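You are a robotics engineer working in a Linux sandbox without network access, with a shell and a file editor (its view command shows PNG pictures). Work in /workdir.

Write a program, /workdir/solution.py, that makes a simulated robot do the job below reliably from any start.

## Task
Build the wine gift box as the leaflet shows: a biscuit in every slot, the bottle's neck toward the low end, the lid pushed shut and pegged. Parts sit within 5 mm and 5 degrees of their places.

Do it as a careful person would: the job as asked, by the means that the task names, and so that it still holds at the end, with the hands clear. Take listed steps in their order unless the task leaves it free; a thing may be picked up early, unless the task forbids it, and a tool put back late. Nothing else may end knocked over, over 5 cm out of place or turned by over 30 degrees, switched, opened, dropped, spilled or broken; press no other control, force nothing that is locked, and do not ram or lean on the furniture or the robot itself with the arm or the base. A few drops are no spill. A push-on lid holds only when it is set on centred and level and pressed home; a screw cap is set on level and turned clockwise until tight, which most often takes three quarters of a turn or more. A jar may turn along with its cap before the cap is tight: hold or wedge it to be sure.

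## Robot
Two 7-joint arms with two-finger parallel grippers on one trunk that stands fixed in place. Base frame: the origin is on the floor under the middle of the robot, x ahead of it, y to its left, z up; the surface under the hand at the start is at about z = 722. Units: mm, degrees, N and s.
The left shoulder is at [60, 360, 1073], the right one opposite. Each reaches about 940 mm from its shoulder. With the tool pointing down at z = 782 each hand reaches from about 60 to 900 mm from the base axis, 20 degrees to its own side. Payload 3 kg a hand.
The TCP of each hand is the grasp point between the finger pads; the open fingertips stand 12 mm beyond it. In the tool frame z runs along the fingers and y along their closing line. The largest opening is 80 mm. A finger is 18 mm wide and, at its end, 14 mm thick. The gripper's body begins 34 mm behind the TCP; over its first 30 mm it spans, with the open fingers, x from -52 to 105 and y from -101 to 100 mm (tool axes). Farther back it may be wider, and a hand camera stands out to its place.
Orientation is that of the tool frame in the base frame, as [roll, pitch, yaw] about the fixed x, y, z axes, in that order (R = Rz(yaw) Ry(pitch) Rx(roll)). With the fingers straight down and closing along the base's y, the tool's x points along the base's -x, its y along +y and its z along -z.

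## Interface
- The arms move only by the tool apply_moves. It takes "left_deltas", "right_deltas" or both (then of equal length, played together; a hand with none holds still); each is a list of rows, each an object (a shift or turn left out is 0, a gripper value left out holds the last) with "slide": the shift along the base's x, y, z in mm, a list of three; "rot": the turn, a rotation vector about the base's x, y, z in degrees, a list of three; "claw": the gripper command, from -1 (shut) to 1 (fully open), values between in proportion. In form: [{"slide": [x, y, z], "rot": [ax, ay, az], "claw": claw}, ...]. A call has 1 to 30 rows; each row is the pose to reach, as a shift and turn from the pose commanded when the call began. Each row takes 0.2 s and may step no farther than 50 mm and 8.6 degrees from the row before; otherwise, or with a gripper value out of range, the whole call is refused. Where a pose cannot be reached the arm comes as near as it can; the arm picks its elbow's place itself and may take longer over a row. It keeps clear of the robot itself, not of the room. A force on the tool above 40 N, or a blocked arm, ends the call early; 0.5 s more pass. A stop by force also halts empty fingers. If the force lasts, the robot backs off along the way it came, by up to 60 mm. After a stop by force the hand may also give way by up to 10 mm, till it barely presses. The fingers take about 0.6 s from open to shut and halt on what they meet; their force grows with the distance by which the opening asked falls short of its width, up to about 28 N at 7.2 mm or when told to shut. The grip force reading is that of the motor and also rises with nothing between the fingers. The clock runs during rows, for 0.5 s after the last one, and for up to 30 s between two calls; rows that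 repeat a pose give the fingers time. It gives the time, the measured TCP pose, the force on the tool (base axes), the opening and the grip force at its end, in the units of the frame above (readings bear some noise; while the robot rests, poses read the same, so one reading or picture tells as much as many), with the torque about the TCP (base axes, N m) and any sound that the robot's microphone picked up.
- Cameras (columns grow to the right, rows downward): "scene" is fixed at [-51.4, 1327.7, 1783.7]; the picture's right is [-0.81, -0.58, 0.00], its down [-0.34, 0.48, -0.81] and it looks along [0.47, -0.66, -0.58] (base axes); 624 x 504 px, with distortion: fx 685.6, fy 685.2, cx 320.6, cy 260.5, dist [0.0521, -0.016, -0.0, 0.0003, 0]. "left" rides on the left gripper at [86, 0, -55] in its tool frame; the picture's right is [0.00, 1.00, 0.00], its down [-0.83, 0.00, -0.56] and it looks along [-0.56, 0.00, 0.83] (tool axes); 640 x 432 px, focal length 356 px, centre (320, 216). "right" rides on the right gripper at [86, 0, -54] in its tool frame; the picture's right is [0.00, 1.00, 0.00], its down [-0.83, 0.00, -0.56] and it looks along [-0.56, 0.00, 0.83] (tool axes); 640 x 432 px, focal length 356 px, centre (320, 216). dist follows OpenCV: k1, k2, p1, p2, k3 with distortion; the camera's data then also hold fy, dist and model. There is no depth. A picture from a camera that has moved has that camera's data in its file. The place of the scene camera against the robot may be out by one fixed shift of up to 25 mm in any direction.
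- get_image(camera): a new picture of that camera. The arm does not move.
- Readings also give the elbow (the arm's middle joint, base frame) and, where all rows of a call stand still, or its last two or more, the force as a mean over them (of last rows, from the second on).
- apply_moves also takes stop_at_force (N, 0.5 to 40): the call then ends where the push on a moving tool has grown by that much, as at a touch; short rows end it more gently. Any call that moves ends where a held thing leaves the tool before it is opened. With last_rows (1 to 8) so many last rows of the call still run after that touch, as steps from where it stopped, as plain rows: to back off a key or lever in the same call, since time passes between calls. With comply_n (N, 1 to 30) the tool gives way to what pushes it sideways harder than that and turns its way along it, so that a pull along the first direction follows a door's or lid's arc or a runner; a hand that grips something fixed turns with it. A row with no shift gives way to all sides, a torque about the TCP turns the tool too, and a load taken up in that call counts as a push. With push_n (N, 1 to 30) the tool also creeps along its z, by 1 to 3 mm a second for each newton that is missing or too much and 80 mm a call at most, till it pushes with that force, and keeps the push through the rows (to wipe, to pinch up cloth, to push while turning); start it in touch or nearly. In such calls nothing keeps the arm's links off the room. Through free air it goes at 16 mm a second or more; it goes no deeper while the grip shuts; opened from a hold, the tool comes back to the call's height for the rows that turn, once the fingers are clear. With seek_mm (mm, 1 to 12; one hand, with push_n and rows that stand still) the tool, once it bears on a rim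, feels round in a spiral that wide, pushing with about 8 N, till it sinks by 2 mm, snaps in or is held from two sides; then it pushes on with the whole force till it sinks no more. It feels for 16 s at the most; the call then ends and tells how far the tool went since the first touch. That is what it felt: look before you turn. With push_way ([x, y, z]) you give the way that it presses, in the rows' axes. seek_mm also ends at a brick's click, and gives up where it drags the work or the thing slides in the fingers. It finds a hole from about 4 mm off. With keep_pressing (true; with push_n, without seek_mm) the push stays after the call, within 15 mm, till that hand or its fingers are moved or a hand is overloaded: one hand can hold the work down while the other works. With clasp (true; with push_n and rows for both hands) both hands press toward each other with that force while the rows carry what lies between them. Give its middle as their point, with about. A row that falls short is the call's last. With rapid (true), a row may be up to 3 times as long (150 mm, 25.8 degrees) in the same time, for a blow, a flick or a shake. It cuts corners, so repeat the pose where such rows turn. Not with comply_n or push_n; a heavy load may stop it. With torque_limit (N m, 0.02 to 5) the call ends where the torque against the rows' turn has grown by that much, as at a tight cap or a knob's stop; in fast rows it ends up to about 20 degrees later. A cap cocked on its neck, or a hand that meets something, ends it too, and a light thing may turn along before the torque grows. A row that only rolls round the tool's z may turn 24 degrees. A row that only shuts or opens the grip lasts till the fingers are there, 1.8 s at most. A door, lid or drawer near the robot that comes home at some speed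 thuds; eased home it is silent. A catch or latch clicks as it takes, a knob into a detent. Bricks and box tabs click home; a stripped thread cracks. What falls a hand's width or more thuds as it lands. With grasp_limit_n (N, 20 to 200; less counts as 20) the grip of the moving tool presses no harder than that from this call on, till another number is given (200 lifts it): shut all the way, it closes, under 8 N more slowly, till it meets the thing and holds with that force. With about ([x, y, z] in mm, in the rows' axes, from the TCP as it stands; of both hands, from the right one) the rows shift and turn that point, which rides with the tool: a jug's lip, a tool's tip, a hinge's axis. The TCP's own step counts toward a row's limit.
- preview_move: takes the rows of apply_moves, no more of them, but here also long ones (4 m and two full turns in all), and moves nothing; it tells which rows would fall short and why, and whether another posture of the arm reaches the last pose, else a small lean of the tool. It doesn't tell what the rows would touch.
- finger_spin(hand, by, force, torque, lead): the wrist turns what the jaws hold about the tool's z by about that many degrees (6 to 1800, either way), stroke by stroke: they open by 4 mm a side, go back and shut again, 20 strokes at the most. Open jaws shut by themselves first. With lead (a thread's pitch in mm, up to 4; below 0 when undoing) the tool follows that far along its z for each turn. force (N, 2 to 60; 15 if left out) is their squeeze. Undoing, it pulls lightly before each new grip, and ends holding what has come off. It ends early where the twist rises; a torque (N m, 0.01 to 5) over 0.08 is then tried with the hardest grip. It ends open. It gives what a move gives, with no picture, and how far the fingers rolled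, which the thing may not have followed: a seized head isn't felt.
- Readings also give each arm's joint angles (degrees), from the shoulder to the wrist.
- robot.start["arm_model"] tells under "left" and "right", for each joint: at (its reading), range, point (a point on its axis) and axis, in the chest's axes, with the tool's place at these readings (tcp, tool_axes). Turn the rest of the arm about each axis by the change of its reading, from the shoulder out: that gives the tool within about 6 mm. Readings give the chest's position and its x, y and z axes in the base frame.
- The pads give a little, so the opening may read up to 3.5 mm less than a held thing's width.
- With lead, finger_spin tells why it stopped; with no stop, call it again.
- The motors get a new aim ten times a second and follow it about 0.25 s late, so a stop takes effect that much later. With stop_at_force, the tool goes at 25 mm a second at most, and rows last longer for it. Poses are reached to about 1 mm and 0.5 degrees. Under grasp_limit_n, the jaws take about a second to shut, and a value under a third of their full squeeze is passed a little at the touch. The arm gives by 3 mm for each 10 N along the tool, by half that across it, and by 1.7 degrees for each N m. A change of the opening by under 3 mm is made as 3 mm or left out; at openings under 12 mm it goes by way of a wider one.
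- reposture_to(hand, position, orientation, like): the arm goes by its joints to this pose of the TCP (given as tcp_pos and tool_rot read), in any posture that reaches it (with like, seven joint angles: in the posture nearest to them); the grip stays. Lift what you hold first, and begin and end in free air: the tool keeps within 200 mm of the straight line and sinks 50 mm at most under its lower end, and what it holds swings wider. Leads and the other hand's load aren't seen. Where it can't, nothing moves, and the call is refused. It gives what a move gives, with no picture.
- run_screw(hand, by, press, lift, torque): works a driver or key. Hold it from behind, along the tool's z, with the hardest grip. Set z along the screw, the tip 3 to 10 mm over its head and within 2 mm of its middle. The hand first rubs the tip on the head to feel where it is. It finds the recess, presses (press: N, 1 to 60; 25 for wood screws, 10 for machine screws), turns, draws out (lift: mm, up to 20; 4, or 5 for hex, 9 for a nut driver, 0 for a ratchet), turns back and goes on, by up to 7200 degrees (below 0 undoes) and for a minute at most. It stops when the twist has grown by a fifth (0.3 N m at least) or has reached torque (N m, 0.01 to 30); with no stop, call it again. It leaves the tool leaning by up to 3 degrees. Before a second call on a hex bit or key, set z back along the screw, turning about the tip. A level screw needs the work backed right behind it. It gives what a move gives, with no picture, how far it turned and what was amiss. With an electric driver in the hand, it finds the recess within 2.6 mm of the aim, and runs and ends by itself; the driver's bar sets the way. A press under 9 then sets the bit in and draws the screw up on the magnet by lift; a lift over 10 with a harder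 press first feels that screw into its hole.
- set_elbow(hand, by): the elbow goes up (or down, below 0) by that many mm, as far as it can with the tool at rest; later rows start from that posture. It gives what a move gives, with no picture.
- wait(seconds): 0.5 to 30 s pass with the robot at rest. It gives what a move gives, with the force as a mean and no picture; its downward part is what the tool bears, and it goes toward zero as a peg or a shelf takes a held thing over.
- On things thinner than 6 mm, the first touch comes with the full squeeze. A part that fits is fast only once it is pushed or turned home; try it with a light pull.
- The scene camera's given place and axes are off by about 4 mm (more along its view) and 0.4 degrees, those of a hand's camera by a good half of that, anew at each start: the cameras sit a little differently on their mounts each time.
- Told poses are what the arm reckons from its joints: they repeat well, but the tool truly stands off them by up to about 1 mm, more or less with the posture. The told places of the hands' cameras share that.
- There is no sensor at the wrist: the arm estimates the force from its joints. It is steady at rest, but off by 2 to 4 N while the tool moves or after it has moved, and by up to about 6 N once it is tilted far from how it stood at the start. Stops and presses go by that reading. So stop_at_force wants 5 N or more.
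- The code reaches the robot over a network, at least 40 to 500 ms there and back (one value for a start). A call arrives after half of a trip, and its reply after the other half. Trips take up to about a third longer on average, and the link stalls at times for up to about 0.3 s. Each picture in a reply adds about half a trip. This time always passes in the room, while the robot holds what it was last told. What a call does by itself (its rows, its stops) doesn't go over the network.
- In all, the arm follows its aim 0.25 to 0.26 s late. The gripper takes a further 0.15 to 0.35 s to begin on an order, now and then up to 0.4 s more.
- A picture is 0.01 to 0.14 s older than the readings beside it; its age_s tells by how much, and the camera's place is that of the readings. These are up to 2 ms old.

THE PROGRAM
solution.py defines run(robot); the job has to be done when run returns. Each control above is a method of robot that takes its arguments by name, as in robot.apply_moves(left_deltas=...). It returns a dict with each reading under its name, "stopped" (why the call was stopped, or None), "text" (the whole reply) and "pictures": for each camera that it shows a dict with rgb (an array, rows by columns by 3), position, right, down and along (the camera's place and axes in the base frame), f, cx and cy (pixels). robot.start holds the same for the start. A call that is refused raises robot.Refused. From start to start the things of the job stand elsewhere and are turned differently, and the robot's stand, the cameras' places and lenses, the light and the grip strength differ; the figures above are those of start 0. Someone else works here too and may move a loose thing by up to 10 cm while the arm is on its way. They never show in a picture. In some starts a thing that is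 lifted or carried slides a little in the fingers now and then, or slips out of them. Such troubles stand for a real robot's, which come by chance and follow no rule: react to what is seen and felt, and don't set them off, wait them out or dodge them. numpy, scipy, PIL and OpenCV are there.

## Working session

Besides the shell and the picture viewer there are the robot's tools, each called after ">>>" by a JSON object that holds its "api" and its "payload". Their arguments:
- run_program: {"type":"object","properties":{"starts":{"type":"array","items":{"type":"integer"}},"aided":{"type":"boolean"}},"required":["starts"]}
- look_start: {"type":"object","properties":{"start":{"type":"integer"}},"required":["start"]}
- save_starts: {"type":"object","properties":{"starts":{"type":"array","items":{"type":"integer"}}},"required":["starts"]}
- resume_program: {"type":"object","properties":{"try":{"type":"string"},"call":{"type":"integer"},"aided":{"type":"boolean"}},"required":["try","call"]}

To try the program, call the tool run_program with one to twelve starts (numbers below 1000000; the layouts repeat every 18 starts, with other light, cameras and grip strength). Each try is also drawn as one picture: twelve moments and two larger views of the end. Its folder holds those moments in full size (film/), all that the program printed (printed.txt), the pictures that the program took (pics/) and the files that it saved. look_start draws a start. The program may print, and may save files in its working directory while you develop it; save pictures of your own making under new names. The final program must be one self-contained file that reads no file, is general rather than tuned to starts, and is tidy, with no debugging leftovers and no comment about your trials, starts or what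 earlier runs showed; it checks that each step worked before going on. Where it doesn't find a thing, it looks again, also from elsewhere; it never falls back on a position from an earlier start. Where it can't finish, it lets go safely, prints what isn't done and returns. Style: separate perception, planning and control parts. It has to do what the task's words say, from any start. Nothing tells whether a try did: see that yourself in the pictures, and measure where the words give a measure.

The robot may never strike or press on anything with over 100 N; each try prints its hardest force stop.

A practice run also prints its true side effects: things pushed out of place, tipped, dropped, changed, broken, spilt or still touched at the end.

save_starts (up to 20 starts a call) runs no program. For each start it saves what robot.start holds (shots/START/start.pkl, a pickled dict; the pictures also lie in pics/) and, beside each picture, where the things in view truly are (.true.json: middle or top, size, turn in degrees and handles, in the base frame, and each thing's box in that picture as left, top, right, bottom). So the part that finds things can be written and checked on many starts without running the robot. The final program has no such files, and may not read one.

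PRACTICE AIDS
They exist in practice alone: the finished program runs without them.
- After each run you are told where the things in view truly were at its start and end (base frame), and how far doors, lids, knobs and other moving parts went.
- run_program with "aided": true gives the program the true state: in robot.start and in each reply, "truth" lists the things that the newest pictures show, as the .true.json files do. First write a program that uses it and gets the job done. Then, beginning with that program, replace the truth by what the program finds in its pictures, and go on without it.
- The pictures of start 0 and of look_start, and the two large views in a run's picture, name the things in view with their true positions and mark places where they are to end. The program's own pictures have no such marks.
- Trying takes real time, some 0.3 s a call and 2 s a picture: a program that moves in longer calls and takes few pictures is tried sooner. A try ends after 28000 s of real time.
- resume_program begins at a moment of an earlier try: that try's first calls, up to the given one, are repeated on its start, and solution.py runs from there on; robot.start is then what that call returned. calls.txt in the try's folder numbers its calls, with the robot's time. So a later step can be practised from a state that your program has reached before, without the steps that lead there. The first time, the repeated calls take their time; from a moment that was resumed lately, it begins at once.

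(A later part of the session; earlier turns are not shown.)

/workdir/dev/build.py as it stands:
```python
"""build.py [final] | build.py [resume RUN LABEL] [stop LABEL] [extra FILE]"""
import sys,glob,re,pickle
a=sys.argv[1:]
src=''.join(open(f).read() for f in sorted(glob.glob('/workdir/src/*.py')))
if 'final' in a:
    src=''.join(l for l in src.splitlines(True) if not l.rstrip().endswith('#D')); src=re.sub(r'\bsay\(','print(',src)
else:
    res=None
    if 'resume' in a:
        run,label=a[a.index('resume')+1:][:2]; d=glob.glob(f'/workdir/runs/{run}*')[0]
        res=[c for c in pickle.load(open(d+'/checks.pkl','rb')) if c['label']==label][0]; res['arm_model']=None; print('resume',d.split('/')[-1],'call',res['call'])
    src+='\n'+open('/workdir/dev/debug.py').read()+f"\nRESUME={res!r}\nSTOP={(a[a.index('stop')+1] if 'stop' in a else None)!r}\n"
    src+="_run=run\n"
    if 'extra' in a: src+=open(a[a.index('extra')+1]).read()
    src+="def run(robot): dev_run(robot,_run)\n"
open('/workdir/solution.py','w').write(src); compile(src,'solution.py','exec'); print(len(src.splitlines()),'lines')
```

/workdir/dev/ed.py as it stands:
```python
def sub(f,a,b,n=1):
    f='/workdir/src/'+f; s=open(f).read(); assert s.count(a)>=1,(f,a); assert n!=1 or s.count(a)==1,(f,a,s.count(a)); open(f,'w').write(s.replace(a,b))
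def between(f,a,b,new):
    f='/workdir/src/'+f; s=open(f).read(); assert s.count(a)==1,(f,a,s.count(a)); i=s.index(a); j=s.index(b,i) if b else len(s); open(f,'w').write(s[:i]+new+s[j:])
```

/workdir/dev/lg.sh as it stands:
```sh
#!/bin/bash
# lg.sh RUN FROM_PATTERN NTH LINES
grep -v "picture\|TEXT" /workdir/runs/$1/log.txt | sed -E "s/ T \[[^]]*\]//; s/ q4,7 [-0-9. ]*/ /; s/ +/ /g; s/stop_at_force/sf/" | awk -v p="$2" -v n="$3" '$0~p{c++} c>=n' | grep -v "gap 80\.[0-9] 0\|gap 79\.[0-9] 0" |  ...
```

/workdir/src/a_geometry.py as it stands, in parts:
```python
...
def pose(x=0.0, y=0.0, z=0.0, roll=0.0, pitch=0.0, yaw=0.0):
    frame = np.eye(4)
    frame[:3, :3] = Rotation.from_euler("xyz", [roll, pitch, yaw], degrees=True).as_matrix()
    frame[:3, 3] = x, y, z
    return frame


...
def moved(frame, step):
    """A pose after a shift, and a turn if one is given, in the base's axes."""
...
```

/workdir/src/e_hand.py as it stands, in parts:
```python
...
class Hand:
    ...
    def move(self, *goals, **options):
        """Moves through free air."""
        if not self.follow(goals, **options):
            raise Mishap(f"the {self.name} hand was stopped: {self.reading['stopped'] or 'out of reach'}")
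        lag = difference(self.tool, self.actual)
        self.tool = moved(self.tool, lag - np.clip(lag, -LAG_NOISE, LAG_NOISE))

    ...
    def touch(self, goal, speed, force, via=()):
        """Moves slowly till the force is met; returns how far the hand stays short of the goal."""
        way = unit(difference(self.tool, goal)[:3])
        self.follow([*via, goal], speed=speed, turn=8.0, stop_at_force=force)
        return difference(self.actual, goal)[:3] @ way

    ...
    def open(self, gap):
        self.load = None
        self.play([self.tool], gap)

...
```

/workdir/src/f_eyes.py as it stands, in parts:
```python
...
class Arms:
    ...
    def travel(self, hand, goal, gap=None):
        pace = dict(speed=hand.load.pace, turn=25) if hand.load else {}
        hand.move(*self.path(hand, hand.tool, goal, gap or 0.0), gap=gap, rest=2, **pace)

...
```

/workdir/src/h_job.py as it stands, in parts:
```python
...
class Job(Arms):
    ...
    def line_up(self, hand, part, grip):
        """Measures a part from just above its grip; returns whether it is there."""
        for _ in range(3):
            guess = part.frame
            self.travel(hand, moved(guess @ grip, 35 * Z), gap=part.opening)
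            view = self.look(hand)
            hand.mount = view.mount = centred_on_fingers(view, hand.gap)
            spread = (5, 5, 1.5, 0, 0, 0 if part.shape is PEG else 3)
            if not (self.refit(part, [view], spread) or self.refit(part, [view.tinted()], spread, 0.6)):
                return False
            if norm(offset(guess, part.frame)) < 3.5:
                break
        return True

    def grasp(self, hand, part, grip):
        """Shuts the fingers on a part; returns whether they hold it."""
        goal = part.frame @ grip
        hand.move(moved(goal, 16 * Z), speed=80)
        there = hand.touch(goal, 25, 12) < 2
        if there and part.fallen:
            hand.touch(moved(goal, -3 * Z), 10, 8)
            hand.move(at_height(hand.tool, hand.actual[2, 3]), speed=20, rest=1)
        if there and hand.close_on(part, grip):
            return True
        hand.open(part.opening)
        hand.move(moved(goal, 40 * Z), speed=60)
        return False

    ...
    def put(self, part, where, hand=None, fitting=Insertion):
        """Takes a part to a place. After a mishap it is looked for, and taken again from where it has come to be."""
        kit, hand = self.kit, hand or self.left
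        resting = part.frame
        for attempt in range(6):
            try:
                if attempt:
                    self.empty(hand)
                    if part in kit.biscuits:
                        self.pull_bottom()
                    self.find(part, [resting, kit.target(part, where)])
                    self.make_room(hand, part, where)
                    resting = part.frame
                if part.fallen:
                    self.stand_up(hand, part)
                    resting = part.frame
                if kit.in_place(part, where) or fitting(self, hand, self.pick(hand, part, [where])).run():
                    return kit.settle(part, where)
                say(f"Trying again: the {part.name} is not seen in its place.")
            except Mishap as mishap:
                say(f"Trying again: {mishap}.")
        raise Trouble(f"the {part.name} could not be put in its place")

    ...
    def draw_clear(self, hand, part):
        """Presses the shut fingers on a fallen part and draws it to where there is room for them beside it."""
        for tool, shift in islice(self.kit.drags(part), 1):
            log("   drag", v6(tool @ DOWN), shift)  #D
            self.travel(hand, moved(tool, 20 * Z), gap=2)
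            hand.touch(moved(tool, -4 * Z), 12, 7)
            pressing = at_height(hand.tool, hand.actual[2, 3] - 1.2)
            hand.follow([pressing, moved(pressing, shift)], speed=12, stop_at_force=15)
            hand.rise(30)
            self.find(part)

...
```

>>> {"api": "resume_program", "payload": {"try": "038_start91", "call": 318, "aided": true}}

```text
start 91: the program ran to its end; ended at 1100 s after 268 calls; force stops 0; side effects: none; picture: runs/046_start91/film.png
truly, at the start (base frame, mm): beech biscuit middle [675.0, 305.0, 749.0], turned 0.0 degrees; beech biscuit middle [675.0, 271.0, 749.0], turned 0.0 degrees; beech biscuit middle [675.0, 237.0, 749.0], turned 0.0 degrees; beech biscuit middle [675.0, 203.0, 749.0], turned 0.0 degrees; beech biscuit middle [675.0, 169.0, 749.0], turned 0.0 degrees; beech biscuit middle [675.0, 135.0, 749.0], turned 0.0 degrees; trimmed box side middle [725.0, 384.0, 779.0], turned 0.0 degrees; trimmed box side middle [725.0, 439.0, 779.0], turned 0.0 degrees; tall box end middle [650.0, 498.0, 779.0], turned 0.0 degrees; low box end middle [800.0, 498.0, 771.0], turned 0.0 degrees; walnut body yoke middle [650.0, 555.0, 754.0], turned 0.0 degrees; walnut neck yoke middle [800.0, 555.0, 761.0], turned 0.0 degrees; small wine bottle middle [725.0, -25.0, 769.0], turned 0.0 degrees; thin pine lid middle [725.0, -145.0, 759.0], turned 0.0 degrees; red lid peg middle [569.0, 295.0, 750.0], turned 144.0 degrees; gift box parts board middle [725.0, 190.0, 743.0], turned -90.0 degrees
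truly, at the end (base frame, mm): beech biscuit middle [780.0, 54.0, 751.0], turned 0.0 degrees; trimmed box side middle [724.0, 191.0, 797.0], turned -90.0 degrees; trimmed box side middle [834.0, 190.0, 797.0], turned 90.0 degrees; tall box end middle [779.0, 325.0, 797.0], turned 0.0 degrees; low box end middle [607.0, 486.0, 751.0], turned 86.0 degrees; walnut body yoke middle [650.0, 555.0, 754.0], turned 0.0 degrees; walnut neck yoke middle [800.0, 555.0, 761.0], turned 0.0 degrees; small wine bottle middle [725.0, -25.0, 769.0], turned 0.0 degrees; thin pine lid middle [725.0, -145.0, 759.0], turned 0.0 degrees; red lid peg middle [569.0, 295.0, 750.0], turned 144.0 degrees; gift box parts board middle [725.0, 190.0, 743.0], turned -90.0 degrees
found low end True [672.48 495.28 752.6   -0.07  -0.07  72.8 ]
  room True [672.48 495.28 752.6   -0.07  -0.07  72.8 ]
  mishap the low end is not where it was thought to be
found low end True [672.6  495.44 752.18  -0.32  -0.3   72.82]
  room True [672.6  495.44 752.18  -0.32  -0.3   72.82]
  stood False [724.96 152.3  842.58   0.21   0.04   0.62]
found low end True [608.55 500.02 751.6  -11.29  -2.94  79.29]
  room True [608.55 500.02 751.6  -11.29  -2.94  79.29]
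  stood False [ 723.43  312.7   842.68   -0.07   -0.33 -178.88]
found low end True [605.78 485.4  751.97 -13.78  -0.37  89.29]
  room True [605.78 485.4  751.97 -13.78  -0.37  89.29]
  mishap the low end is not where it was thought to be
found low end True [605.97 486.14 750.61 -15.21  -0.83  89.03]
  room True [605.97 486.14 750.61 -15.21  -0.83  89.03]
  mishap the low end is not where it was thought to be
found low end True [606.04 485.85 750.67 -15.12  -0.99  88.94]
  room True [606.04 485.85 750.67 -15.12  -0.99  88.94]
  mishap the low end is not where it was thought to be
Trying again: the low end is not where it was thought to be.
Trying again: the low end is not where it was thought to be.
Trying again: the low end is not where it was thought to be.
Trying again: the low end is not where it was thought to be.
Trying again: the low end is not where it was thought to be.
Trying again: the low end is not where it was thought to be.
Stopped: the low end could not be put in its place. Not done: body_yoke, neck_yoke, bottle, start_lid, shut_lid, peg, last_check.
real 739 calls 586 pictures 41
```

```bash
cd /workdir; dev/lg.sh 046_start91 TOPPLED 1 22 | tail -16; echo; dev/lg.sh 046_start91 TOPPLED 3 42 | tail -37 | grep -v fingers
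```

```text
 preview left hand would fall short: row 6, 7 (row 6: joint 5 at its end (1 is at the shoulder); short by 13.0 mm and 19.0 degrees; another
>> room True [672.48 495.28 752.6 -0.07 -0.07 72.8 ]
 preview left hand would fall short: row 5, 6 (row 5: joint 5 at its end (1 is at the shoulder); short by 11.0 mm and 16.0 degrees; another
 preview left hand would fall short: row 6, 7 (row 6: joint 5 at its end (1 is at the shoulder); short by 13.0 mm and 19.0 degrees; another
grip low end [683.42 530.62 758.65 -0.07 -0.07 72.8 ] [ 686.99 318.52 878.83 90.09 -0.28 -179.68]
 fingers [-0.01 4. 0.02 4. ]
 fit low end [ 0.12 -0.37 -0.47 0. 0. 0.11] 35/35
 truth (779, 325, 797, 0, 0) (673, 496, 751, 73, 90)
>> mishap the low end is not where it was thought to be
 fit find low end [674.28 491.53 754.46 -9.56 -0.01 73.51] 72/147
 fit find low end [672.6 495.44 752.18 -0.32 -0.3 72.82] 134/154
 truth (779, 325, 797, 0, 0) (673, 496, 751, 73, 90)
>> found low end True [672.6 495.44 752.18 -0.32 -0.3 72.82]
 preview left hand would fall short: row 5, 6 (row 5: joint 5 at its end (1 is at the shoulder); short by 11.0 mm and 16.0 degrees; another
 preview left hand would fall short: row 6, 7 (row 6: joint 5 at its end (1 is at the shoulder); short by 13.0 mm and 19.0 degrees; another
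>> room True [672.6 495.44 752.18 -0.32 -0.3 72.82]

 preview left hand would fall short: row 5, 6 (row 5: joint 5 at its end (1 is at the shoulder); short by 12.0 mm and 15.0 degrees; another
 preview left hand would fall short: row 6, 7 (row 6: joint 5 at its end (1 is at the shoulder); short by 14.0 mm and 18.0 degrees; another
>> room True [605.78 485.4 751.97 -13.78 -0.37 89.29]
 preview left hand would fall short: row 5, 6 (row 5: joint 5 at its end (1 is at the shoulder); short by 12.0 mm and 15.0 degrees; another
 preview left hand would fall short: row 6, 7 (row 6: joint 5 at its end (1 is at the shoulder); short by 14.0 mm and 18.0 degrees; another
grip low end [604.81 522.38 758.04 -13.78 -0.37 89.29] [ 686.99 318.52 878.83 90.09 -0.28 -179.68]
 fit low end [-0.01 0.05 -0.84 -0. -0. 0.11] 32/35
 truth (779, 325, 797, 0, 0) (606, 486, 751, 89, 104)
>> mishap the low end is not where it was thought to be
 fit find low end [571.93 470.15 736.01 -2.04 0.14 89.04] 61/154
 fit find low end [605.97 486.14 750.61 -15.21 -0.83 89.03] 115/117
 truth (779, 325, 797, 0, 0) (606, 486, 751, 89, 104)
>> found low end True [605.97 486.14 750.61 -15.21 -0.83 89.03]
>> room True [605.97 486.14 750.61 -15.21 -0.83 89.03]
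grip low end [605.03 523.07 756.94 -15.21 -0.83 89.03] [ 686.99 318.52 878.83 90.09 -0.28 -179.68]
 fit low end [-0.66 -0.24 0.13 0. 0. 0.44] 28/35
 truth (779, 325, 797, 0, 0) (606, 486, 751, 89, 104)
>> mishap the low end is not where it was thought to be
 fit find low end [572.56 467.35 735.41 -2.3 -0.43 88.95] 64/154
 fit find low end [606.04 485.85 750.67 -15.12 -0.99 88.94] 114/117
 truth (779, 325, 797, 0, 0) (606, 486, 751, 89, 104)
>> found low end True [606.04 485.85 750.67 -15.12 -0.99 88.94]
>> room True [606.04 485.85 750.67 -15.12 -0.99 88.94]
grip low end [605.16 522.77 757.11 -15.12 -0.99 88.94] [ 686.99 318.52 878.83 90.09 -0.28 -179.68]
 fit low end [-0.5 -0.23 0.07 0. 0. 0.42] 27/35
 truth (779, 325, 797, 0, 0) (606, 486, 751, 89, 104)
>> mishap the low end is not where it was thought to be
 crept [-0.24 -1.31]
grip low end [605.1 522.26 757.15 -15.12 -0.88 89.35] [ 686.99 318.52 878.83 90.09 -0.28 -179.68]
 fit low end [-0.02 -0.18 0.06 0. 0. -0.06] 27/35
 truth (779, 325, 797, 0, 0) (607, 486, 751, 89, 104)
>> Trying again: the low end is not where it was thought to be.
 fit find low end [605.78 485.77 752.65 -7.52 2.27 86.71] 61/154
```

```bash
cd /workdir; grep -v "picture\|TEXT" runs/046_start91/log.txt | sed -E "s/ T \[[^]]*\]//; s/ q4,7 [-0-9. ]*/ /; s/ +/ /g; s/stop_at_force/sf/" | grep -B5 "mishap the low" | cut -c1-200 | head -26
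```

```text
 truth (779, 325, 797, 0, 0) (673, 496, 751, 73, 90)
#350 t542.3 l n2 [ 0.32 0.02 -19.47] [-0.11 -0. 0.11] -> [683.8 531.2 775.3] lag [0.1 0.6 1.1] [-179.8 0.1 -107. ] F [-0.4 -1.4 0.2] gap 79.9 0.1 
#351 t544.1 l n6 [ 0. 0. -16.] [-0. 0. -0.] {'sf': 12} -> [684.5 531. 762.6] lag [0.8 0.4 4.4] [ 179.5 0.2 -106.9] F [-1.7 -2.1 8.8] gap 79.9 0.1 
#352 t544.8 l n1 [0. 0. 0.] [0. 0. 0.] 1.0 -> [684.5 531. 762.5] lag [0.8 0.4 4.3] [ 179.5 0.2 -106.9] F [-1.7 -2.2 9. ] gap 79.9 0.2 
#353 t546.6 l n6 [ 0. 0. 40.] [0. 0. 0.] -> [683.4 531.2 798.6] lag [-0.3 0.6 0.4] [-179.9 0.1 -107.1] F [ 0.7 -1.2 -1.4] gap 79.9 0.0 
>> mishap the low end is not where it was thought to be
--
 truth (779, 325, 797, 0, 0) (606, 486, 751, 89, 104)
#465 t805.7 l n2 [ 0.08 -0.01 -19.84] [-0.03 -0. 0.11] -> [605.3 522.5 773.2] lag [0.4 0.1 0. ] [-166.4 0.3 -90.9] F [-3.2 -0.1 2.4] gap 79.5 0.1 
#466 t807.2 l n6 [ 0. 0. -16.] [ 0. -0. 0.05] {'sf': 12} -> [605.4 522.2 769.9] lag [ 0.5 -0.2 -0. ] [-166.6 0.3 -90.9] F [-0.9 -0.1 2.7] gap 79.5 0.0 stopped in row 5 (left hand): the force on the to
#467 t808.0 l n1 [0. 0. 0.] [0. 0. 0.] 1.0 -> [605.4 522.3 769.9] lag [ 0.5 -0.1 -0. ] [-166.5 0.3 -90.9] F [-0.5 -0.1 2.6] gap 79.5 0.1 
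#468 t809.6 l n5 [ 0. 0. 27.3] [ 0. -0. 0.05] -> [604.8 522.4 796.1] lag [-0.1 0. -1.1] [-166.3 0.3 -90.4] F [-1.7 -0.4 -0.2] gap 79.5 0.1 
>> mishap the low end is not where it was thought to be
--
 truth (779, 325, 797, 0, 0) (606, 486, 751, 89, 104)
#480 t843.7 l n2 [ -0.1 -0.66 -18.89] [-0.12 -0. 0.43] -> [605.2 523. 772.3] lag [ 0.3 0.6 -0.7] [-164.7 0.6 -90.6] F [-1.7 -0.1 2.3] gap 79.5 0.0 
#481 t845.1 l n6 [ 0. 0. -16.] [-0. 0. 0.] {'sf': 12} -> [605.2 522.7 770.9] lag [ 0.3 0.3 -0. ] [-165. 0.6 -90.6] F [-0.5 -1.4 2.6] gap 79.5 0.0 stopped in row 4 (left hand): the force on the tool ch
#482 t845.9 l n1 [0. 0. 0.] [0. 0. 0.] 1.0 -> [605.2 522.8 770.9] lag [ 0.3 0.4 -0. ] [-164.9 0.6 -90.6] F [-0.4 -1.5 2.4] gap 79.5 0.1 
#483 t847.5 l n5 [ 0. 0. 26.15] [-0. 0. 0.] -> [604.8 522.7 796. ] lag [-0.1 0.3 -1. ] [-164.8 0.6 -90.6] F [0.1 0.8 0.4] gap 79.5 0.0 
>> mishap the low end is not where it was thought to be
--
 truth (779, 325, 797, 0, 0) (606, 486, 751, 89, 104)
#495 t881.7 l n2 [ -0.06 -0.5 -18.95] [-0.11 -0. 0.4 ] -> [605.2 523. 772.4] lag [ 0.1 0.7 -0.8] [-165. 1.1 -90.6] F [-0.1 -1.2 1.8] gap 79.5 0.2 
#496 t883.1 l n6 [ 0. 0. -16.] [-0. 0. -0.] {'sf': 12} -> [605.8 522.5 771. ] lag [ 0.7 0.2 -0. ] [-165.1 1.1 -90.6] F [-3. -1.3 3.7] gap 79.5 0.5 stopped in row 4 (left hand): the force on the tool c
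#497 t883.9 l n1 [0. 0. 0.] [0. 0. 0.] 1.0 -> [605.8 522.4 771. ] lag [ 0.7 0.1 -0. ] [-165.1 1.1 -90.6] F [-2.4 -1.3 3.1] gap 79.5 0.1 
#498 t885.5 l n5 [ 0. 0. 26.15] [-0. 0. -0.] -> [605.3 522.2 796.2] lag [ 0.2 -0.1 -1. ] [-165. 1.1 -90.6] F [-0.4 -0.1 -0.4] gap 79.5 0.0 
```

```bash
cd /workdir; cat > /tmp/e.py <<'E'
exec(open('dev/ed.py').read())
sub('h_job.py','self.travel(hand, moved(guess @ grip, 35 * Z), gap=part.opening)','self.travel(hand, guess @ pose(z=35) @ grip, gap=part.opening)')
sub('h_job.py','''        goal = part.frame @ grip
        hand.move(moved(goal, 16 * Z), speed=80)
''','''        goal, up = part.frame @ grip, part.frame[:3, 2]
        hand.move(moved(goal, 16 * up), speed=80)
''')
sub('h_job.py','''            hand.touch(moved(goal, -3 * Z), 10, 8)
''','''            hand.touch(moved(goal, -3 * up), 10, 8)
''')
sub('h_job.py','hand.move(moved(goal, 40 * Z), speed=60)','hand.move(moved(goal, 40 * up), speed=60)')
sub('h_job.py','for attempt in range(6):\n            try:','for attempt in range(8):\n            try:')
E
python3 /tmp/e.py; python3 dev/build.py resume 038_start91 low_end stop body_yoke extra /tmp/x_low.py
```

```text
resume 038_start91 call 318
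2133 lines
```

>>> {"api": "resume_program", "payload": {"try": "038_start91", "call": 318, "aided": true}}

```text
start 91: the program ran to its end; ended at 987 s after 172 calls; force stops 0; side effects: none; picture: runs/047_start91/film.png
truly, at the start (base frame, mm): beech biscuit middle [675.0, 305.0, 749.0], turned 0.0 degrees; beech biscuit middle [675.0, 271.0, 749.0], turned 0.0 degrees; beech biscuit middle [675.0, 237.0, 749.0], turned 0.0 degrees; beech biscuit middle [675.0, 203.0, 749.0], turned 0.0 degrees; beech biscuit middle [675.0, 169.0, 749.0], turned 0.0 degrees; beech biscuit middle [675.0, 135.0, 749.0], turned 0.0 degrees; trimmed box side middle [725.0, 384.0, 779.0], turned 0.0 degrees; trimmed box side middle [725.0, 439.0, 779.0], turned 0.0 degrees; tall box end middle [650.0, 498.0, 779.0], turned 0.0 degrees; low box end middle [800.0, 498.0, 771.0], turned 0.0 degrees; walnut body yoke middle [650.0, 555.0, 754.0], turned 0.0 degrees; walnut neck yoke middle [800.0, 555.0, 761.0], turned 0.0 degrees; small wine bottle middle [725.0, -25.0, 769.0], turned 0.0 degrees; thin pine lid middle [725.0, -145.0, 759.0], turned 0.0 degrees; red lid peg middle [569.0, 295.0, 750.0], turned 144.0 degrees; gift box parts board middle [725.0, 190.0, 743.0], turned -90.0 degrees
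truly, at the end (base frame, mm): beech biscuit middle [780.0, 54.0, 751.0], turned 0.0 degrees; trimmed box side middle [724.0, 191.0, 797.0], turned -90.0 degrees; trimmed box side middle [834.0, 190.0, 797.0], turned 90.0 degrees; tall box end middle [779.0, 325.0, 797.0], turned 0.0 degrees; low box end middle [724.0, 313.0, 879.0], turned 0.0 degrees; walnut body yoke middle [649.0, 556.0, 754.0], turned 0.0 degrees; walnut neck yoke middle [800.0, 555.0, 761.0], turned 0.0 degrees; small wine bottle middle [725.0, -25.0, 769.0], turned 0.0 degrees; thin pine lid middle [725.0, -145.0, 759.0], turned 0.0 degrees; red lid peg middle [569.0, 295.0, 750.0], turned 144.0 degrees; gift box parts board middle [725.0, 190.0, 743.0], turned -90.0 degrees
found low end True [672.51 495.3  752.69   0.07  -0.23  72.24]
  room True [672.51 495.3  752.69   0.07  -0.23  72.24]
  mishap the low end is not where it was thought to be
found low end True [ 672.41  495.35  752.44    0.17   -0.04 -107.67]
  room True [ 672.41  495.35  752.44    0.17   -0.04 -107.67]
  mishap the low end has fallen over again
found low end True [668.75 250.85 755.74  -2.94   2.82 -88.48]
  room True [668.75 250.85 755.74  -2.94   2.82 -88.48]
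  mishap there is no way to take the low end
MISHAP there is no way to take the low end
MISHAP there is no way to take the low end
Trying again: there is no way to take the low end.
Trying again: there is no way to take the low end.
Trying again: there is no way to take the low end.
Trying again: there is no way to take the low end.
Trying again: there is no way to take the low end.
Trying again: there is no way to take the low end.
Trying again: the low end is not where it was thought to be.
Trying again: there is no way to take the low end.
Stopped: the low end could not be put in its place. Not done: body_yoke, neck_yoke, bottle, start_lid, shut_lid, peg, last_check.
real 639 calls 490 pictures 37
```

```bash
cd /workdir && wc -l src/*.py && cat src/d_plan.py
```

```text
    83 src/a_geometry.py
   314 src/b_shapes.py
   370 src/c_vision.py
   344 src/d_plan.py
   143 src/e_hand.py
   256 src/f_eyes.py
   287 src/g_fitting.py
   225 src/h_job.py
  2022 total
# ======================================================================================
# Planning: the kit, where each part belongs, and how a hand gets there
# ======================================================================================

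TABLE_Z = 722.0
DOWN = pose(roll=180, yaw=180)
WRIST_YAWS = (-190.0, 100.0)
LEANS = (0, -12, 12, -25, 25, -33, 33, 42)
SHOULDERS = {"left": np.array([60.0, 360.0, 1073.0]), "right": np.array([60.0, -360.0, 1073.0])}
ARM_LENGTH, WRIST_BEHIND, WRIST_ASIDE = 713.0, 207.0, 88.0
SHELF_ROWS = (480, 550, 620, 690)       # on the table, along the board's y
LOWEST_IN_BOX = 59.5            # the tool's height when the hand's body is just over the rim
LID_X, LID_STARTED = 7.7, 118.0     # its place when shut, and how deep the right hand feeds it


def tool_pose(x=0.0, y=0.0, z=0.0, yaw=0.0, lean=0.0):
    """Fingers down; at yaw 0 the camera is on the robot's side, and a positive lean raises it."""
    return pose(x, y, z, pitch=lean, yaw=yaw) @ DOWN


def tool_yaw(tool):
    """The yaw that the tool would have if it swung straight down, counted round the middle of the wrist's range."""
    twist = 2 * np.arctan2(*Rotation.from_matrix((tool @ DOWN)[:3, :3]).as_quat()[2:])
    return wrapped(np.degrees(twist) - np.mean(WRIST_YAWS)) + np.mean(WRIST_YAWS)


def within_reach(arm, tool):
    """Whether the wrist is near enough to the shoulder, and within its range of turning."""
    shoulder = place(inv(tool), SHOULDERS[arm])
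    stretch = np.hypot(shoulder[2] + WRIST_BEHIND, norm(shoulder[:2]) - WRIST_ASIDE)
    return stretch < ARM_LENGTH and WRIST_YAWS[0] < tool_yaw(tool) < WRIST_YAWS[1]


def leaned(grip, lean, back=5.0):
    """A grip turned about a point of the pads this far behind the fingertips, which come no lower than before."""
    rise = back * np.cos(np.radians(lean)) + 9 * abs(np.sin(np.radians(lean))) - back
    return moved(grip @ pose(z=12 - back, pitch=lean) @ pose(z=back - 12), rise * Z)


def viewpoint(mount, target, bearing, elevation, distance):
    """The tool's pose from which its camera looks along the bearing and down at a point."""
    tool = tool_pose(yaw=bearing, lean=elevation - 61)
    sight = pose(pitch=elevation, yaw=bearing)[:3, 0]
    return moved(tool, target - distance * sight - (tool @ mount)[:3, 3])


def headroom(points, bodies, margin):
    """How high the points are over the table and over all that stands under them, or within the margin of that."""
    room = points[:, 2].min() - TABLE_Z
    for shape, frame in bodies:
        local = place(inv(frame), points)
        for _, low, high in shape.blocks:
            over = ((local[:, :2] > low[:2] - margin) & (local[:, :2] < high[:2] + margin)).all(1)
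            if over.any():
                room = min(room, local[over, 2].min() - high[2])
    return room


def is_free(arm, tool, hull, bodies, margin):
    """Whether the arm reaches a pose in which the hull, given in the tool's frame, touches nothing."""
    return within_reach(arm, tool) and headroom(place(tool, hull), bodies, margin) > 0.8


def crossing(start, goal):
    """Poses from one to the other that keep the wrist within its range."""
    if abs(tool_yaw(goal) - tool_yaw(start)) < 150:
        return [start, goal]
    return [start, tool_pose(*(start[:3, 3] + goal[:3, 3]) / 2, (tool_yaw(start) + tool_yaw(goal)) / 2), goal]


def route(hull, start, goal, bodies, clearance):
    """Poses that lead up, across and down, so that the hull, given in the tool's frame, passes over all bodies."""
    across = crossing(at_height(start, 0), at_height(goal, 0))
    height = 0.0
    for first, last in zip(across, across[1:]):
        step = difference(first, last)
        for share in np.linspace(0, 1, 2 + int(norm(step[:3]) / 16 + norm(step[3:]) / 5)):
            height = max(height, clearance - headroom(place(moved(first, share * step), hull), bodies, 10.0))
    path = [start, *crossing(*(at_height(end, max(height, end[2, 3])) for end in (start, goal))), goal]
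    return [frame for last, frame in zip(path, path[1:]) if norm(difference(last, frame)) > 0.01] or [goal]


@dataclass(eq=False)
class Place:
    """Where a part is put. It meets a rim or slot at each gate, a height over its final one."""
    base: object                # the part that it is put on
    frame: np.ndarray
    gates: tuple = ()
    release: float = 0.0        # the height at which the hand can go no deeper and lets go
    watched: bool = True        # by the other hand's camera, too
    snug: float = 0.0           # the shift across the part that takes up its play
    swing: float = 0.0          # how far the part is turned for each mm that it dodges along itself
    tolerance: float = 4.0


@dataclass
class Stance:
    """One way for a part to rest, and how it then looks and is taken."""
    shape: Shape
    grips: list = ()            # the tool's poses, in the part's frame
    width: float = 0.0          # between the fingers
    turns: tuple = (0,)         # the turns about z that leave it the same
    upright: np.ndarray = None  # of a fallen part, the frame that it has when it stands
    leeway: tuple = (-5 * Z, -10 * Z)       # shifts of the tool, in its own axes, that still give a grip


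@dataclass(eq=False)
class Part:
    name: str
    home: np.ndarray            # its holder, in the board's frame
    stances: list               # standing, and fallen over if it can be stood up again
    seat: Place = None
    clearance: float = 28.0     # kept under it while it is carried
    pace: float = 65.0          # slow enough for it to stay upright if it should slip out
    easing: float = 10.0        # how far the fingers open to let it go
    frame: np.ndarray = None    # where it is thought to be
    fallen: bool = False
    seated: bool = False

    stance = property(lambda self: self.stances[self.fallen])
    shape = property(lambda self: self.stance.shape)
    width = property(lambda self: self.stance.width)
    opening = property(lambda self: min(self.width + (14 if self.width < 12 or self.fallen else 22), 80))
    letting_go = property(lambda self: self.width + self.easing)

    def alike(self, frame, other):
        """The pose that the part could as well be said to have, and that is turned least from the other."""
        frames = (frame @ pose(yaw=turn) for turn in self.stance.turns)
        return min(frames, key=lambda one: norm(offset(other, one)[3:]))


def flat_stance(shape):
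    """A small plate that lies on a broad face is taken across its height, near either end."""
    _, half_thickness, height = shape.hull().max(0)
    upright, grips = pose(y=-height / 2, roll=-90), [tool_pose(x, 0, 13.5 - half_thickness) for x in (-37, 37)]
    return Stance(shape.turned(upright), grips, height, upright=upright, leeway=(4 * X, -4 * X, -3 * Z))


class Kit:
    """The parts, in the leaflet's order, and what is known of them."""

    def __init__(self):
        both = (0, 180)
        self.board = Part("board", pose(), [Stance(BOARD)])
        self.bottom = box = Part("bottom", pose(75, 0, BOTTOM_THICKNESS, yaw=-90), [Stance(BOTTOM, turns=both)])
        slots = [(SIDE_SLOT_X, SIDE_Y, 180), (END_X, 0, 90), (SIDE_SLOT_X, -SIDE_Y, 0),
                 (-SIDE_SLOT_X, SIDE_Y, 180), (-END_X, 0, 90), (-SIDE_SLOT_X, -SIDE_Y, 180)]
        stances = [Stance(BISCUIT, [tool_pose(z=15)], 4, both),
                   Stance(FALLEN_BISCUIT, [tool_pose(z=11.3)], 56, both, pose(0, 0, 0, -90, 0, 90), (5 * X, -2.5 * X))]
        self.biscuits = [
            Part(f"biscuit {k + 1}", pose(-50, 34 * k - 55, 15.2), stances,
                 Place(box, pose(x, y, -1, yaw=yaw), (SLOT_DEPTH,), watched=False), clearance=9, pace=45)
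            for k, (x, y, yaw) in enumerate(slots)]
        self.sides = [
            Part(name, pose(0, home), [Stance(SIDE, [tool_pose(0, -1.25, 80)], 17.5)],
                 Place(box, seat, (BISCUIT_Z,), snug=-1.1, swing=0.4, tolerance=7), clearance=38)
            for name, home, seat in (("far side", 250.3, pose(0, SIDE_Y, yaw=180)),
                                     ("near side", 195.3, pose(0, -SIDE_Y)))]
        self.ends = [
            Part(name, pose(75 * way, 308), [Stance(shape, [tool_pose(z=height)], 15, both)],
                 Place(box, pose(END_X * way, yaw=90), (RIM_Z, BISCUIT_Z)))
            for name, shape, way, height in (("tall end", TALL_END, -1, 84), ("low end", LOW_END, 1, 68))]
        self.yokes = [
            Part(name, pose(75 * way, 365), [Stance(shape, [tool_pose(x, 0, height)], 9, both)],
                 Place(box, pose(YOKE_X * way, yaw=90), (RIM_Z, RIM_Z - EAR_Z), LOWEST_IN_BOX - height))
            for name, shape, way, x, height in (("body yoke", BODY_YOKE, -1, -33, 41),
                                                ("neck yoke", NECK_YOKE, 1, -28, 57))]
        for part in (self.ends[1], *self.yokes):        # the other plates are higher than the fingers open
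            part.stances.append(flat_stance(part.shape))
        self.bottle = Part("bottle", pose(0, -215, 35), [Stance(BOTTLE, [tool_pose(-42, 0, 8)], 57)],
                           Place(box, pose(1.5, 0, 40.4), (78,), 34), easing=2.5)
        self.lid = Part("lid", pose(0, -335, 14), [Stance(LID, [tool_pose(66, 0, 21)], 18)],
                        Place(box, pose(LID_X, 0, GROOVE_Z[0])))
        stances = [Stance(PEG, [tool_pose(z=31)], 15.8, (0, -30, 30, -60, 60, -90, 90, -120, -150, 180)),
                   Stance(FALLEN_PEG, [tool_pose(z=5.6)], 15.8, upright=pose(PEG_HEAD, pitch=-90))]
        self.peg = Part("peg", pose(*PEG_HOLE, RACK_HEIGHT - PIN_LENGTH), stances,
                        Place(box, pose(END_X, 0, GROOVE_Z[0] + 6 - PIN_LENGTH, yaw=90), (PIN_LENGTH,)), clearance=14)
        self.peg_holder = Place(self.board, self.peg.home, (PIN_LENGTH,), watched=False)
        self.lid_started = Place(box, pose(HALF_LENGTH + LID_HALF_LENGTH - LID_STARTED, 0, GROOVE_Z[0]), tolerance=25)
        self.plates = [*self.sides, *self.ends, *self.yokes]
        self.order = [*self.biscuits, *self.plates, self.bottle, self.lid, self.peg]
        self.parts = [self.board, self.bottom, *self.order]

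    def as_delivered(self):
        """The board with all parts in their holders, as one shape."""
        return Group([(part.shape, part.home) for part in self.parts if part is not self.peg], np.eye(4))

    def lay_out(self, board):
        for part in self.parts[:-1]:
            part.frame = board @ part.home

    def joined(self, base):
        """A part and all that is seated on it."""
        return [base] + [part for part in self.order if part.seated and part.seat.base is base]

    def assembly(self, base, firm=False):
        """A part with all that is seated on it as one shape, and the bodies that are left.

        The firm shape of the box leaves out all that can creep along it.
        """
        members = [base, *self.ends, *self.sides] if firm else self.joined(base)
        shapes = [part.shape.lengthwise() if firm and part in self.sides else part.shape for part in members]
        return Group(zip(shapes, (part.frame for part in members)), base.frame), self.bodies(*members)

    def relocate(self, base, frame):
        change = frame @ inv(base.frame)
        for part in self.joined(base):
            part.frame = change @ part.frame

    def bodies(self, *without):
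        return [(part.shape, part.frame) for part in self.parts if part not in without and part.frame is not None]

    def surfaces(self):
        """The heights of the table, the board, and the rack and bottom on it."""
        board = self.board.frame[2, 3]
        return board - BOARD_THICKNESS, board, board + (RACK_HEIGHT + BOTTOM_THICKNESS) / 2

    def resting_poses(self, views, whole, shape, middle, others):
        """The likely poses round a point of a whole that rests on this shape, on a surface or on the low holders."""
        return [guess for z in (*self.surfaces(), self.board.frame[2, 3] + HOLDER_HEIGHT - 2)
                for guess in candidates(views, whole, np.r_[middle[:2], z + shape.foot], 140, 2.5, 20)
                if -4 < headroom(place(guess, shape.hull()), others, -2.5) < 20]

    def walls(self, x, z):
        """The points of the far and the near side's inner faces at this place along the box, in the box's frame."""
        return [place(inv(self.bottom.frame) @ side.frame, (x * side.seat.frame[0, 0], 7.5, z)) for side in self.sides]

    def target(self, part, where, rise=0.0):
        """The part's pose at a height over its place; between the sides it is centred on them as they stand."""
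        frame = moved(where.frame, rise * Z)
        if where is part.seat and part in (*self.ends, *self.yokes):
            far, near = self.walls(frame[0, 3], np.clip(rise + EAR_Z, 0, RIM_Z))
            frame[1, 3] = (far[1] + near[1]) / 2
            if part in self.yokes:
                frame = pose((far[0] + near[0]) / 2, *frame[1:3, 3], yaw=np.degrees(np.arctan2(*(far - near)[1::-1])))
        return where.base.frame @ frame

    def misfit(self, part, where):
        """The shift and turn by which a part is off its place."""
        goal = self.target(part, where)
        return offset(goal, part.alike(part.frame, goal))

    def in_place(self, part, where):
        shift, turn = np.split(self.misfit(part, where), 2)
        return norm(shift) < where.tolerance and norm(turn[:2] if part is self.peg else turn) < 4.5

    def heights(self, part, where):
        """How high over its place each end of the part's foot is."""
        reach = min(part.shape.hull()[:, 0].max(), SIDE_SLOT_X)
        return place(inv(self.target(part, where)) @ part.frame, [reach * X, -reach * X])[:, 2]

    def settle(self, part, where):
        """Notes that a part is in its place. Once seated, only a side has room to stand elsewhere along the box."""
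        part.seated = where is part.seat
        free = (part in self.sides, 0, 0, 0, 0, 0) if part.seated else (1, 1, 0, 0, 0, 1)
        part.frame = self.target(part, where) @ nudge(self.misfit(part, where) * free)

    def flush(self, way):
        """Notes that the sides, with the yokes in them, stand out no longer at the tall end (-1) or the low end (1)."""
        for side, wall in zip(self.sides, self.walls(0, 0)):
            side.frame = moved(side.frame, -way * max(way * wall[0], 0) * self.bottom.frame[:3, 0])
        for yoke in self.yokes:
            if yoke.seated:
                self.settle(yoke, yoke.seat)

    def shelf(self, part, resting):
        """Where a part that was taken from a resting pose is set down for the time being."""
        frame = inv(self.board.frame) @ resting
        if part in self.plates:
            rows = [pose(-45, y, -BOARD_THICKNESS, yaw=180 * round(heading(frame) / 180)) for y in SHELF_ROWS]
            taken = place(inv(self.board.frame), [other[:3, 3] for _, other in self.bodies(part)])
            frame = max(rows, key=lambda row: (np.abs(taken - row[:3, 3])[:, :2] > (165, 45)).any(1).all())
        elif part is self.peg:
            frame = pose(-130, 10, part.shape.foot, yaw=heading(frame))
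        return Place(self.board, frame, watched=False, tolerance=15)

    def perches(self, part):
        """Places on top of the sides where a fallen part can be stood up: only so high can the hand lie level."""
        height = RIM_Z + part.stances[0].shape.foot
        return [Place(side, pose(x, -1, height, yaw=yaw) @ inv(part.stance.upright), watched=False)
                for side, x, yaw in product(self.sides, (-40, 40, -122, 122), (0, 90, 180, 270))]

    def grips(self, arm, part, places, *without):
        """The grips with which the hand touches nothing else, here or at one of the places, the best first.

        Each comes with its place and with the part's pose, named so that the grip is the same at the place.
        The last ones are off the best spot, or leave it to the sense of touch whether there is room.
        """
        taking, leaving = hand_shape(part.opening).hull(), hand_shape(part.letting_go).hull()
        bodies, turns, margin = self.bodies(part, *without), part.stance.turns, -0.5 if part is self.bottle else 1.5
        slacks, flips = (0,) if part.fallen else (0, 3), (0, 180) if len(turns) == 1 else (0,)
        options = product((0 * Z, *part.stance.leeway), slacks, LEANS, part.stance.grips, turns, flips)
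        for shift, slack, lean, square, turn, flip in options:
            grip = leaned(square @ pose(yaw=flip), lean, 10 if part.fallen else 5) @ pose(*shift)
            if is_free(arm, moved(part.frame @ pose(yaw=turn) @ grip, slack * Z), taking, bodies, 1.5):
                for where, spin in product(places, turns):
                    goal = moved(where.base.frame @ where.frame, (where.release + slack) * Z)
                    if is_free(arm, goal @ pose(yaw=spin) @ grip, leaving, bodies, margin):
                        yield where, part.frame @ pose(yaw=turn - spin), pose(yaw=spin) @ grip

    def hindrances(self, arm, part, where):
        """The loose parts that have to be set aside, and can be, before the hand has room to take this part."""
        places = self.perches(part) if part.fallen else [where]
        if any(self.grips(arm, part, places)):
            return []
        loose = [other for other in self.plates if other is not part and not other.seated]
        needed = place(moved(part.frame, 3 * Z), part.shape.hull(3))
        for _, frame, grip in islice(self.grips(arm, part, places, *loose), 1):
            needed = place(frame @ grip, hand_shape(part.opening).hull())
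        return [other for other in loose if headroom(needed, [(other.shape, other.frame)], 2) < 0.8
                and any(self.grips("left", other, [self.shelf(other, other.frame)]))]

    def drags(self, part):
        """The ways to draw a fallen part under the fingertips till it lies flat and can be taken: a pose and a shift."""
        others, perches = self.bodies(part), self.perches(part)
        outline, hand = part.shape.hull(3), hand_shape(2).hull()
        flat = at_height(levelled(part.frame), place(part.frame, outline)[:, 2].min() + part.shape.foot)
        spots = place(part.frame, [np.r_[(low + high)[:2] / 2, high[2]] for _, low, high in part.shape.blocks])
        for length, bearing in product((12, 20, 30, 45, 60), range(0, 360, 30)):
            shift = length * flat[:3, :3] @ pose(yaw=bearing)[:3, 0]
            passed = [moved(part.frame, share * shift) for share in np.arange(length, 0, -6) / length]
            reached = (replace(part, frame=moved(flat, shift + 2 * way)) for way in (X, -X, Y, -Y))
            if (all(headroom(place(frame, outline), others, 0) > -2.5 for frame in (moved(flat, shift), *passed))
                    and all(any(self.grips("left", drawn, perches, part)) for drawn in reached)):
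                for lean, spot, yaw in product(LEANS[:5], spots[::-1], (0, -30, 30, -60, 60, -90, 90, -135, -180)):
                    tool = leaned(tool_pose(*(spot + 12 * Z), yaw), lean, 0)
                    if all(is_free("left", frame, hand, others, 1.5) for frame in (tool, moved(tool, shift))):
                        yield tool, shift

    def peg_in_the_way(self):
        """Whether the peg stands so near the bottom that it hinders the work or is shut in by the finished box."""
        finished = deepcopy(self)
        finished.bottom.frame = moved(self.bottom.frame, self.pull())
        finished.parts = [finished.board, *finished.sides, finished.peg]
        for side in finished.sides:
            side.frame = finished.target(side, side.seat)
        beside = np.abs(place(inv(self.bottom.frame), self.peg.frame[:3, 3])[:2]) - (HALF_LENGTH, HALF_WIDTH)
        return beside.max() < 50 or not any(finished.grips("left", finished.peg, [finished.peg.seat]))

    def pull(self):
        """The shift that brings the bottom up to the biscuit rack, where the arm reaches all its slots."""
        return self.board.frame[:3, 0] * (52.5 - place(inv(self.board.frame), self.bottom.frame[:3, 3])[0])
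```

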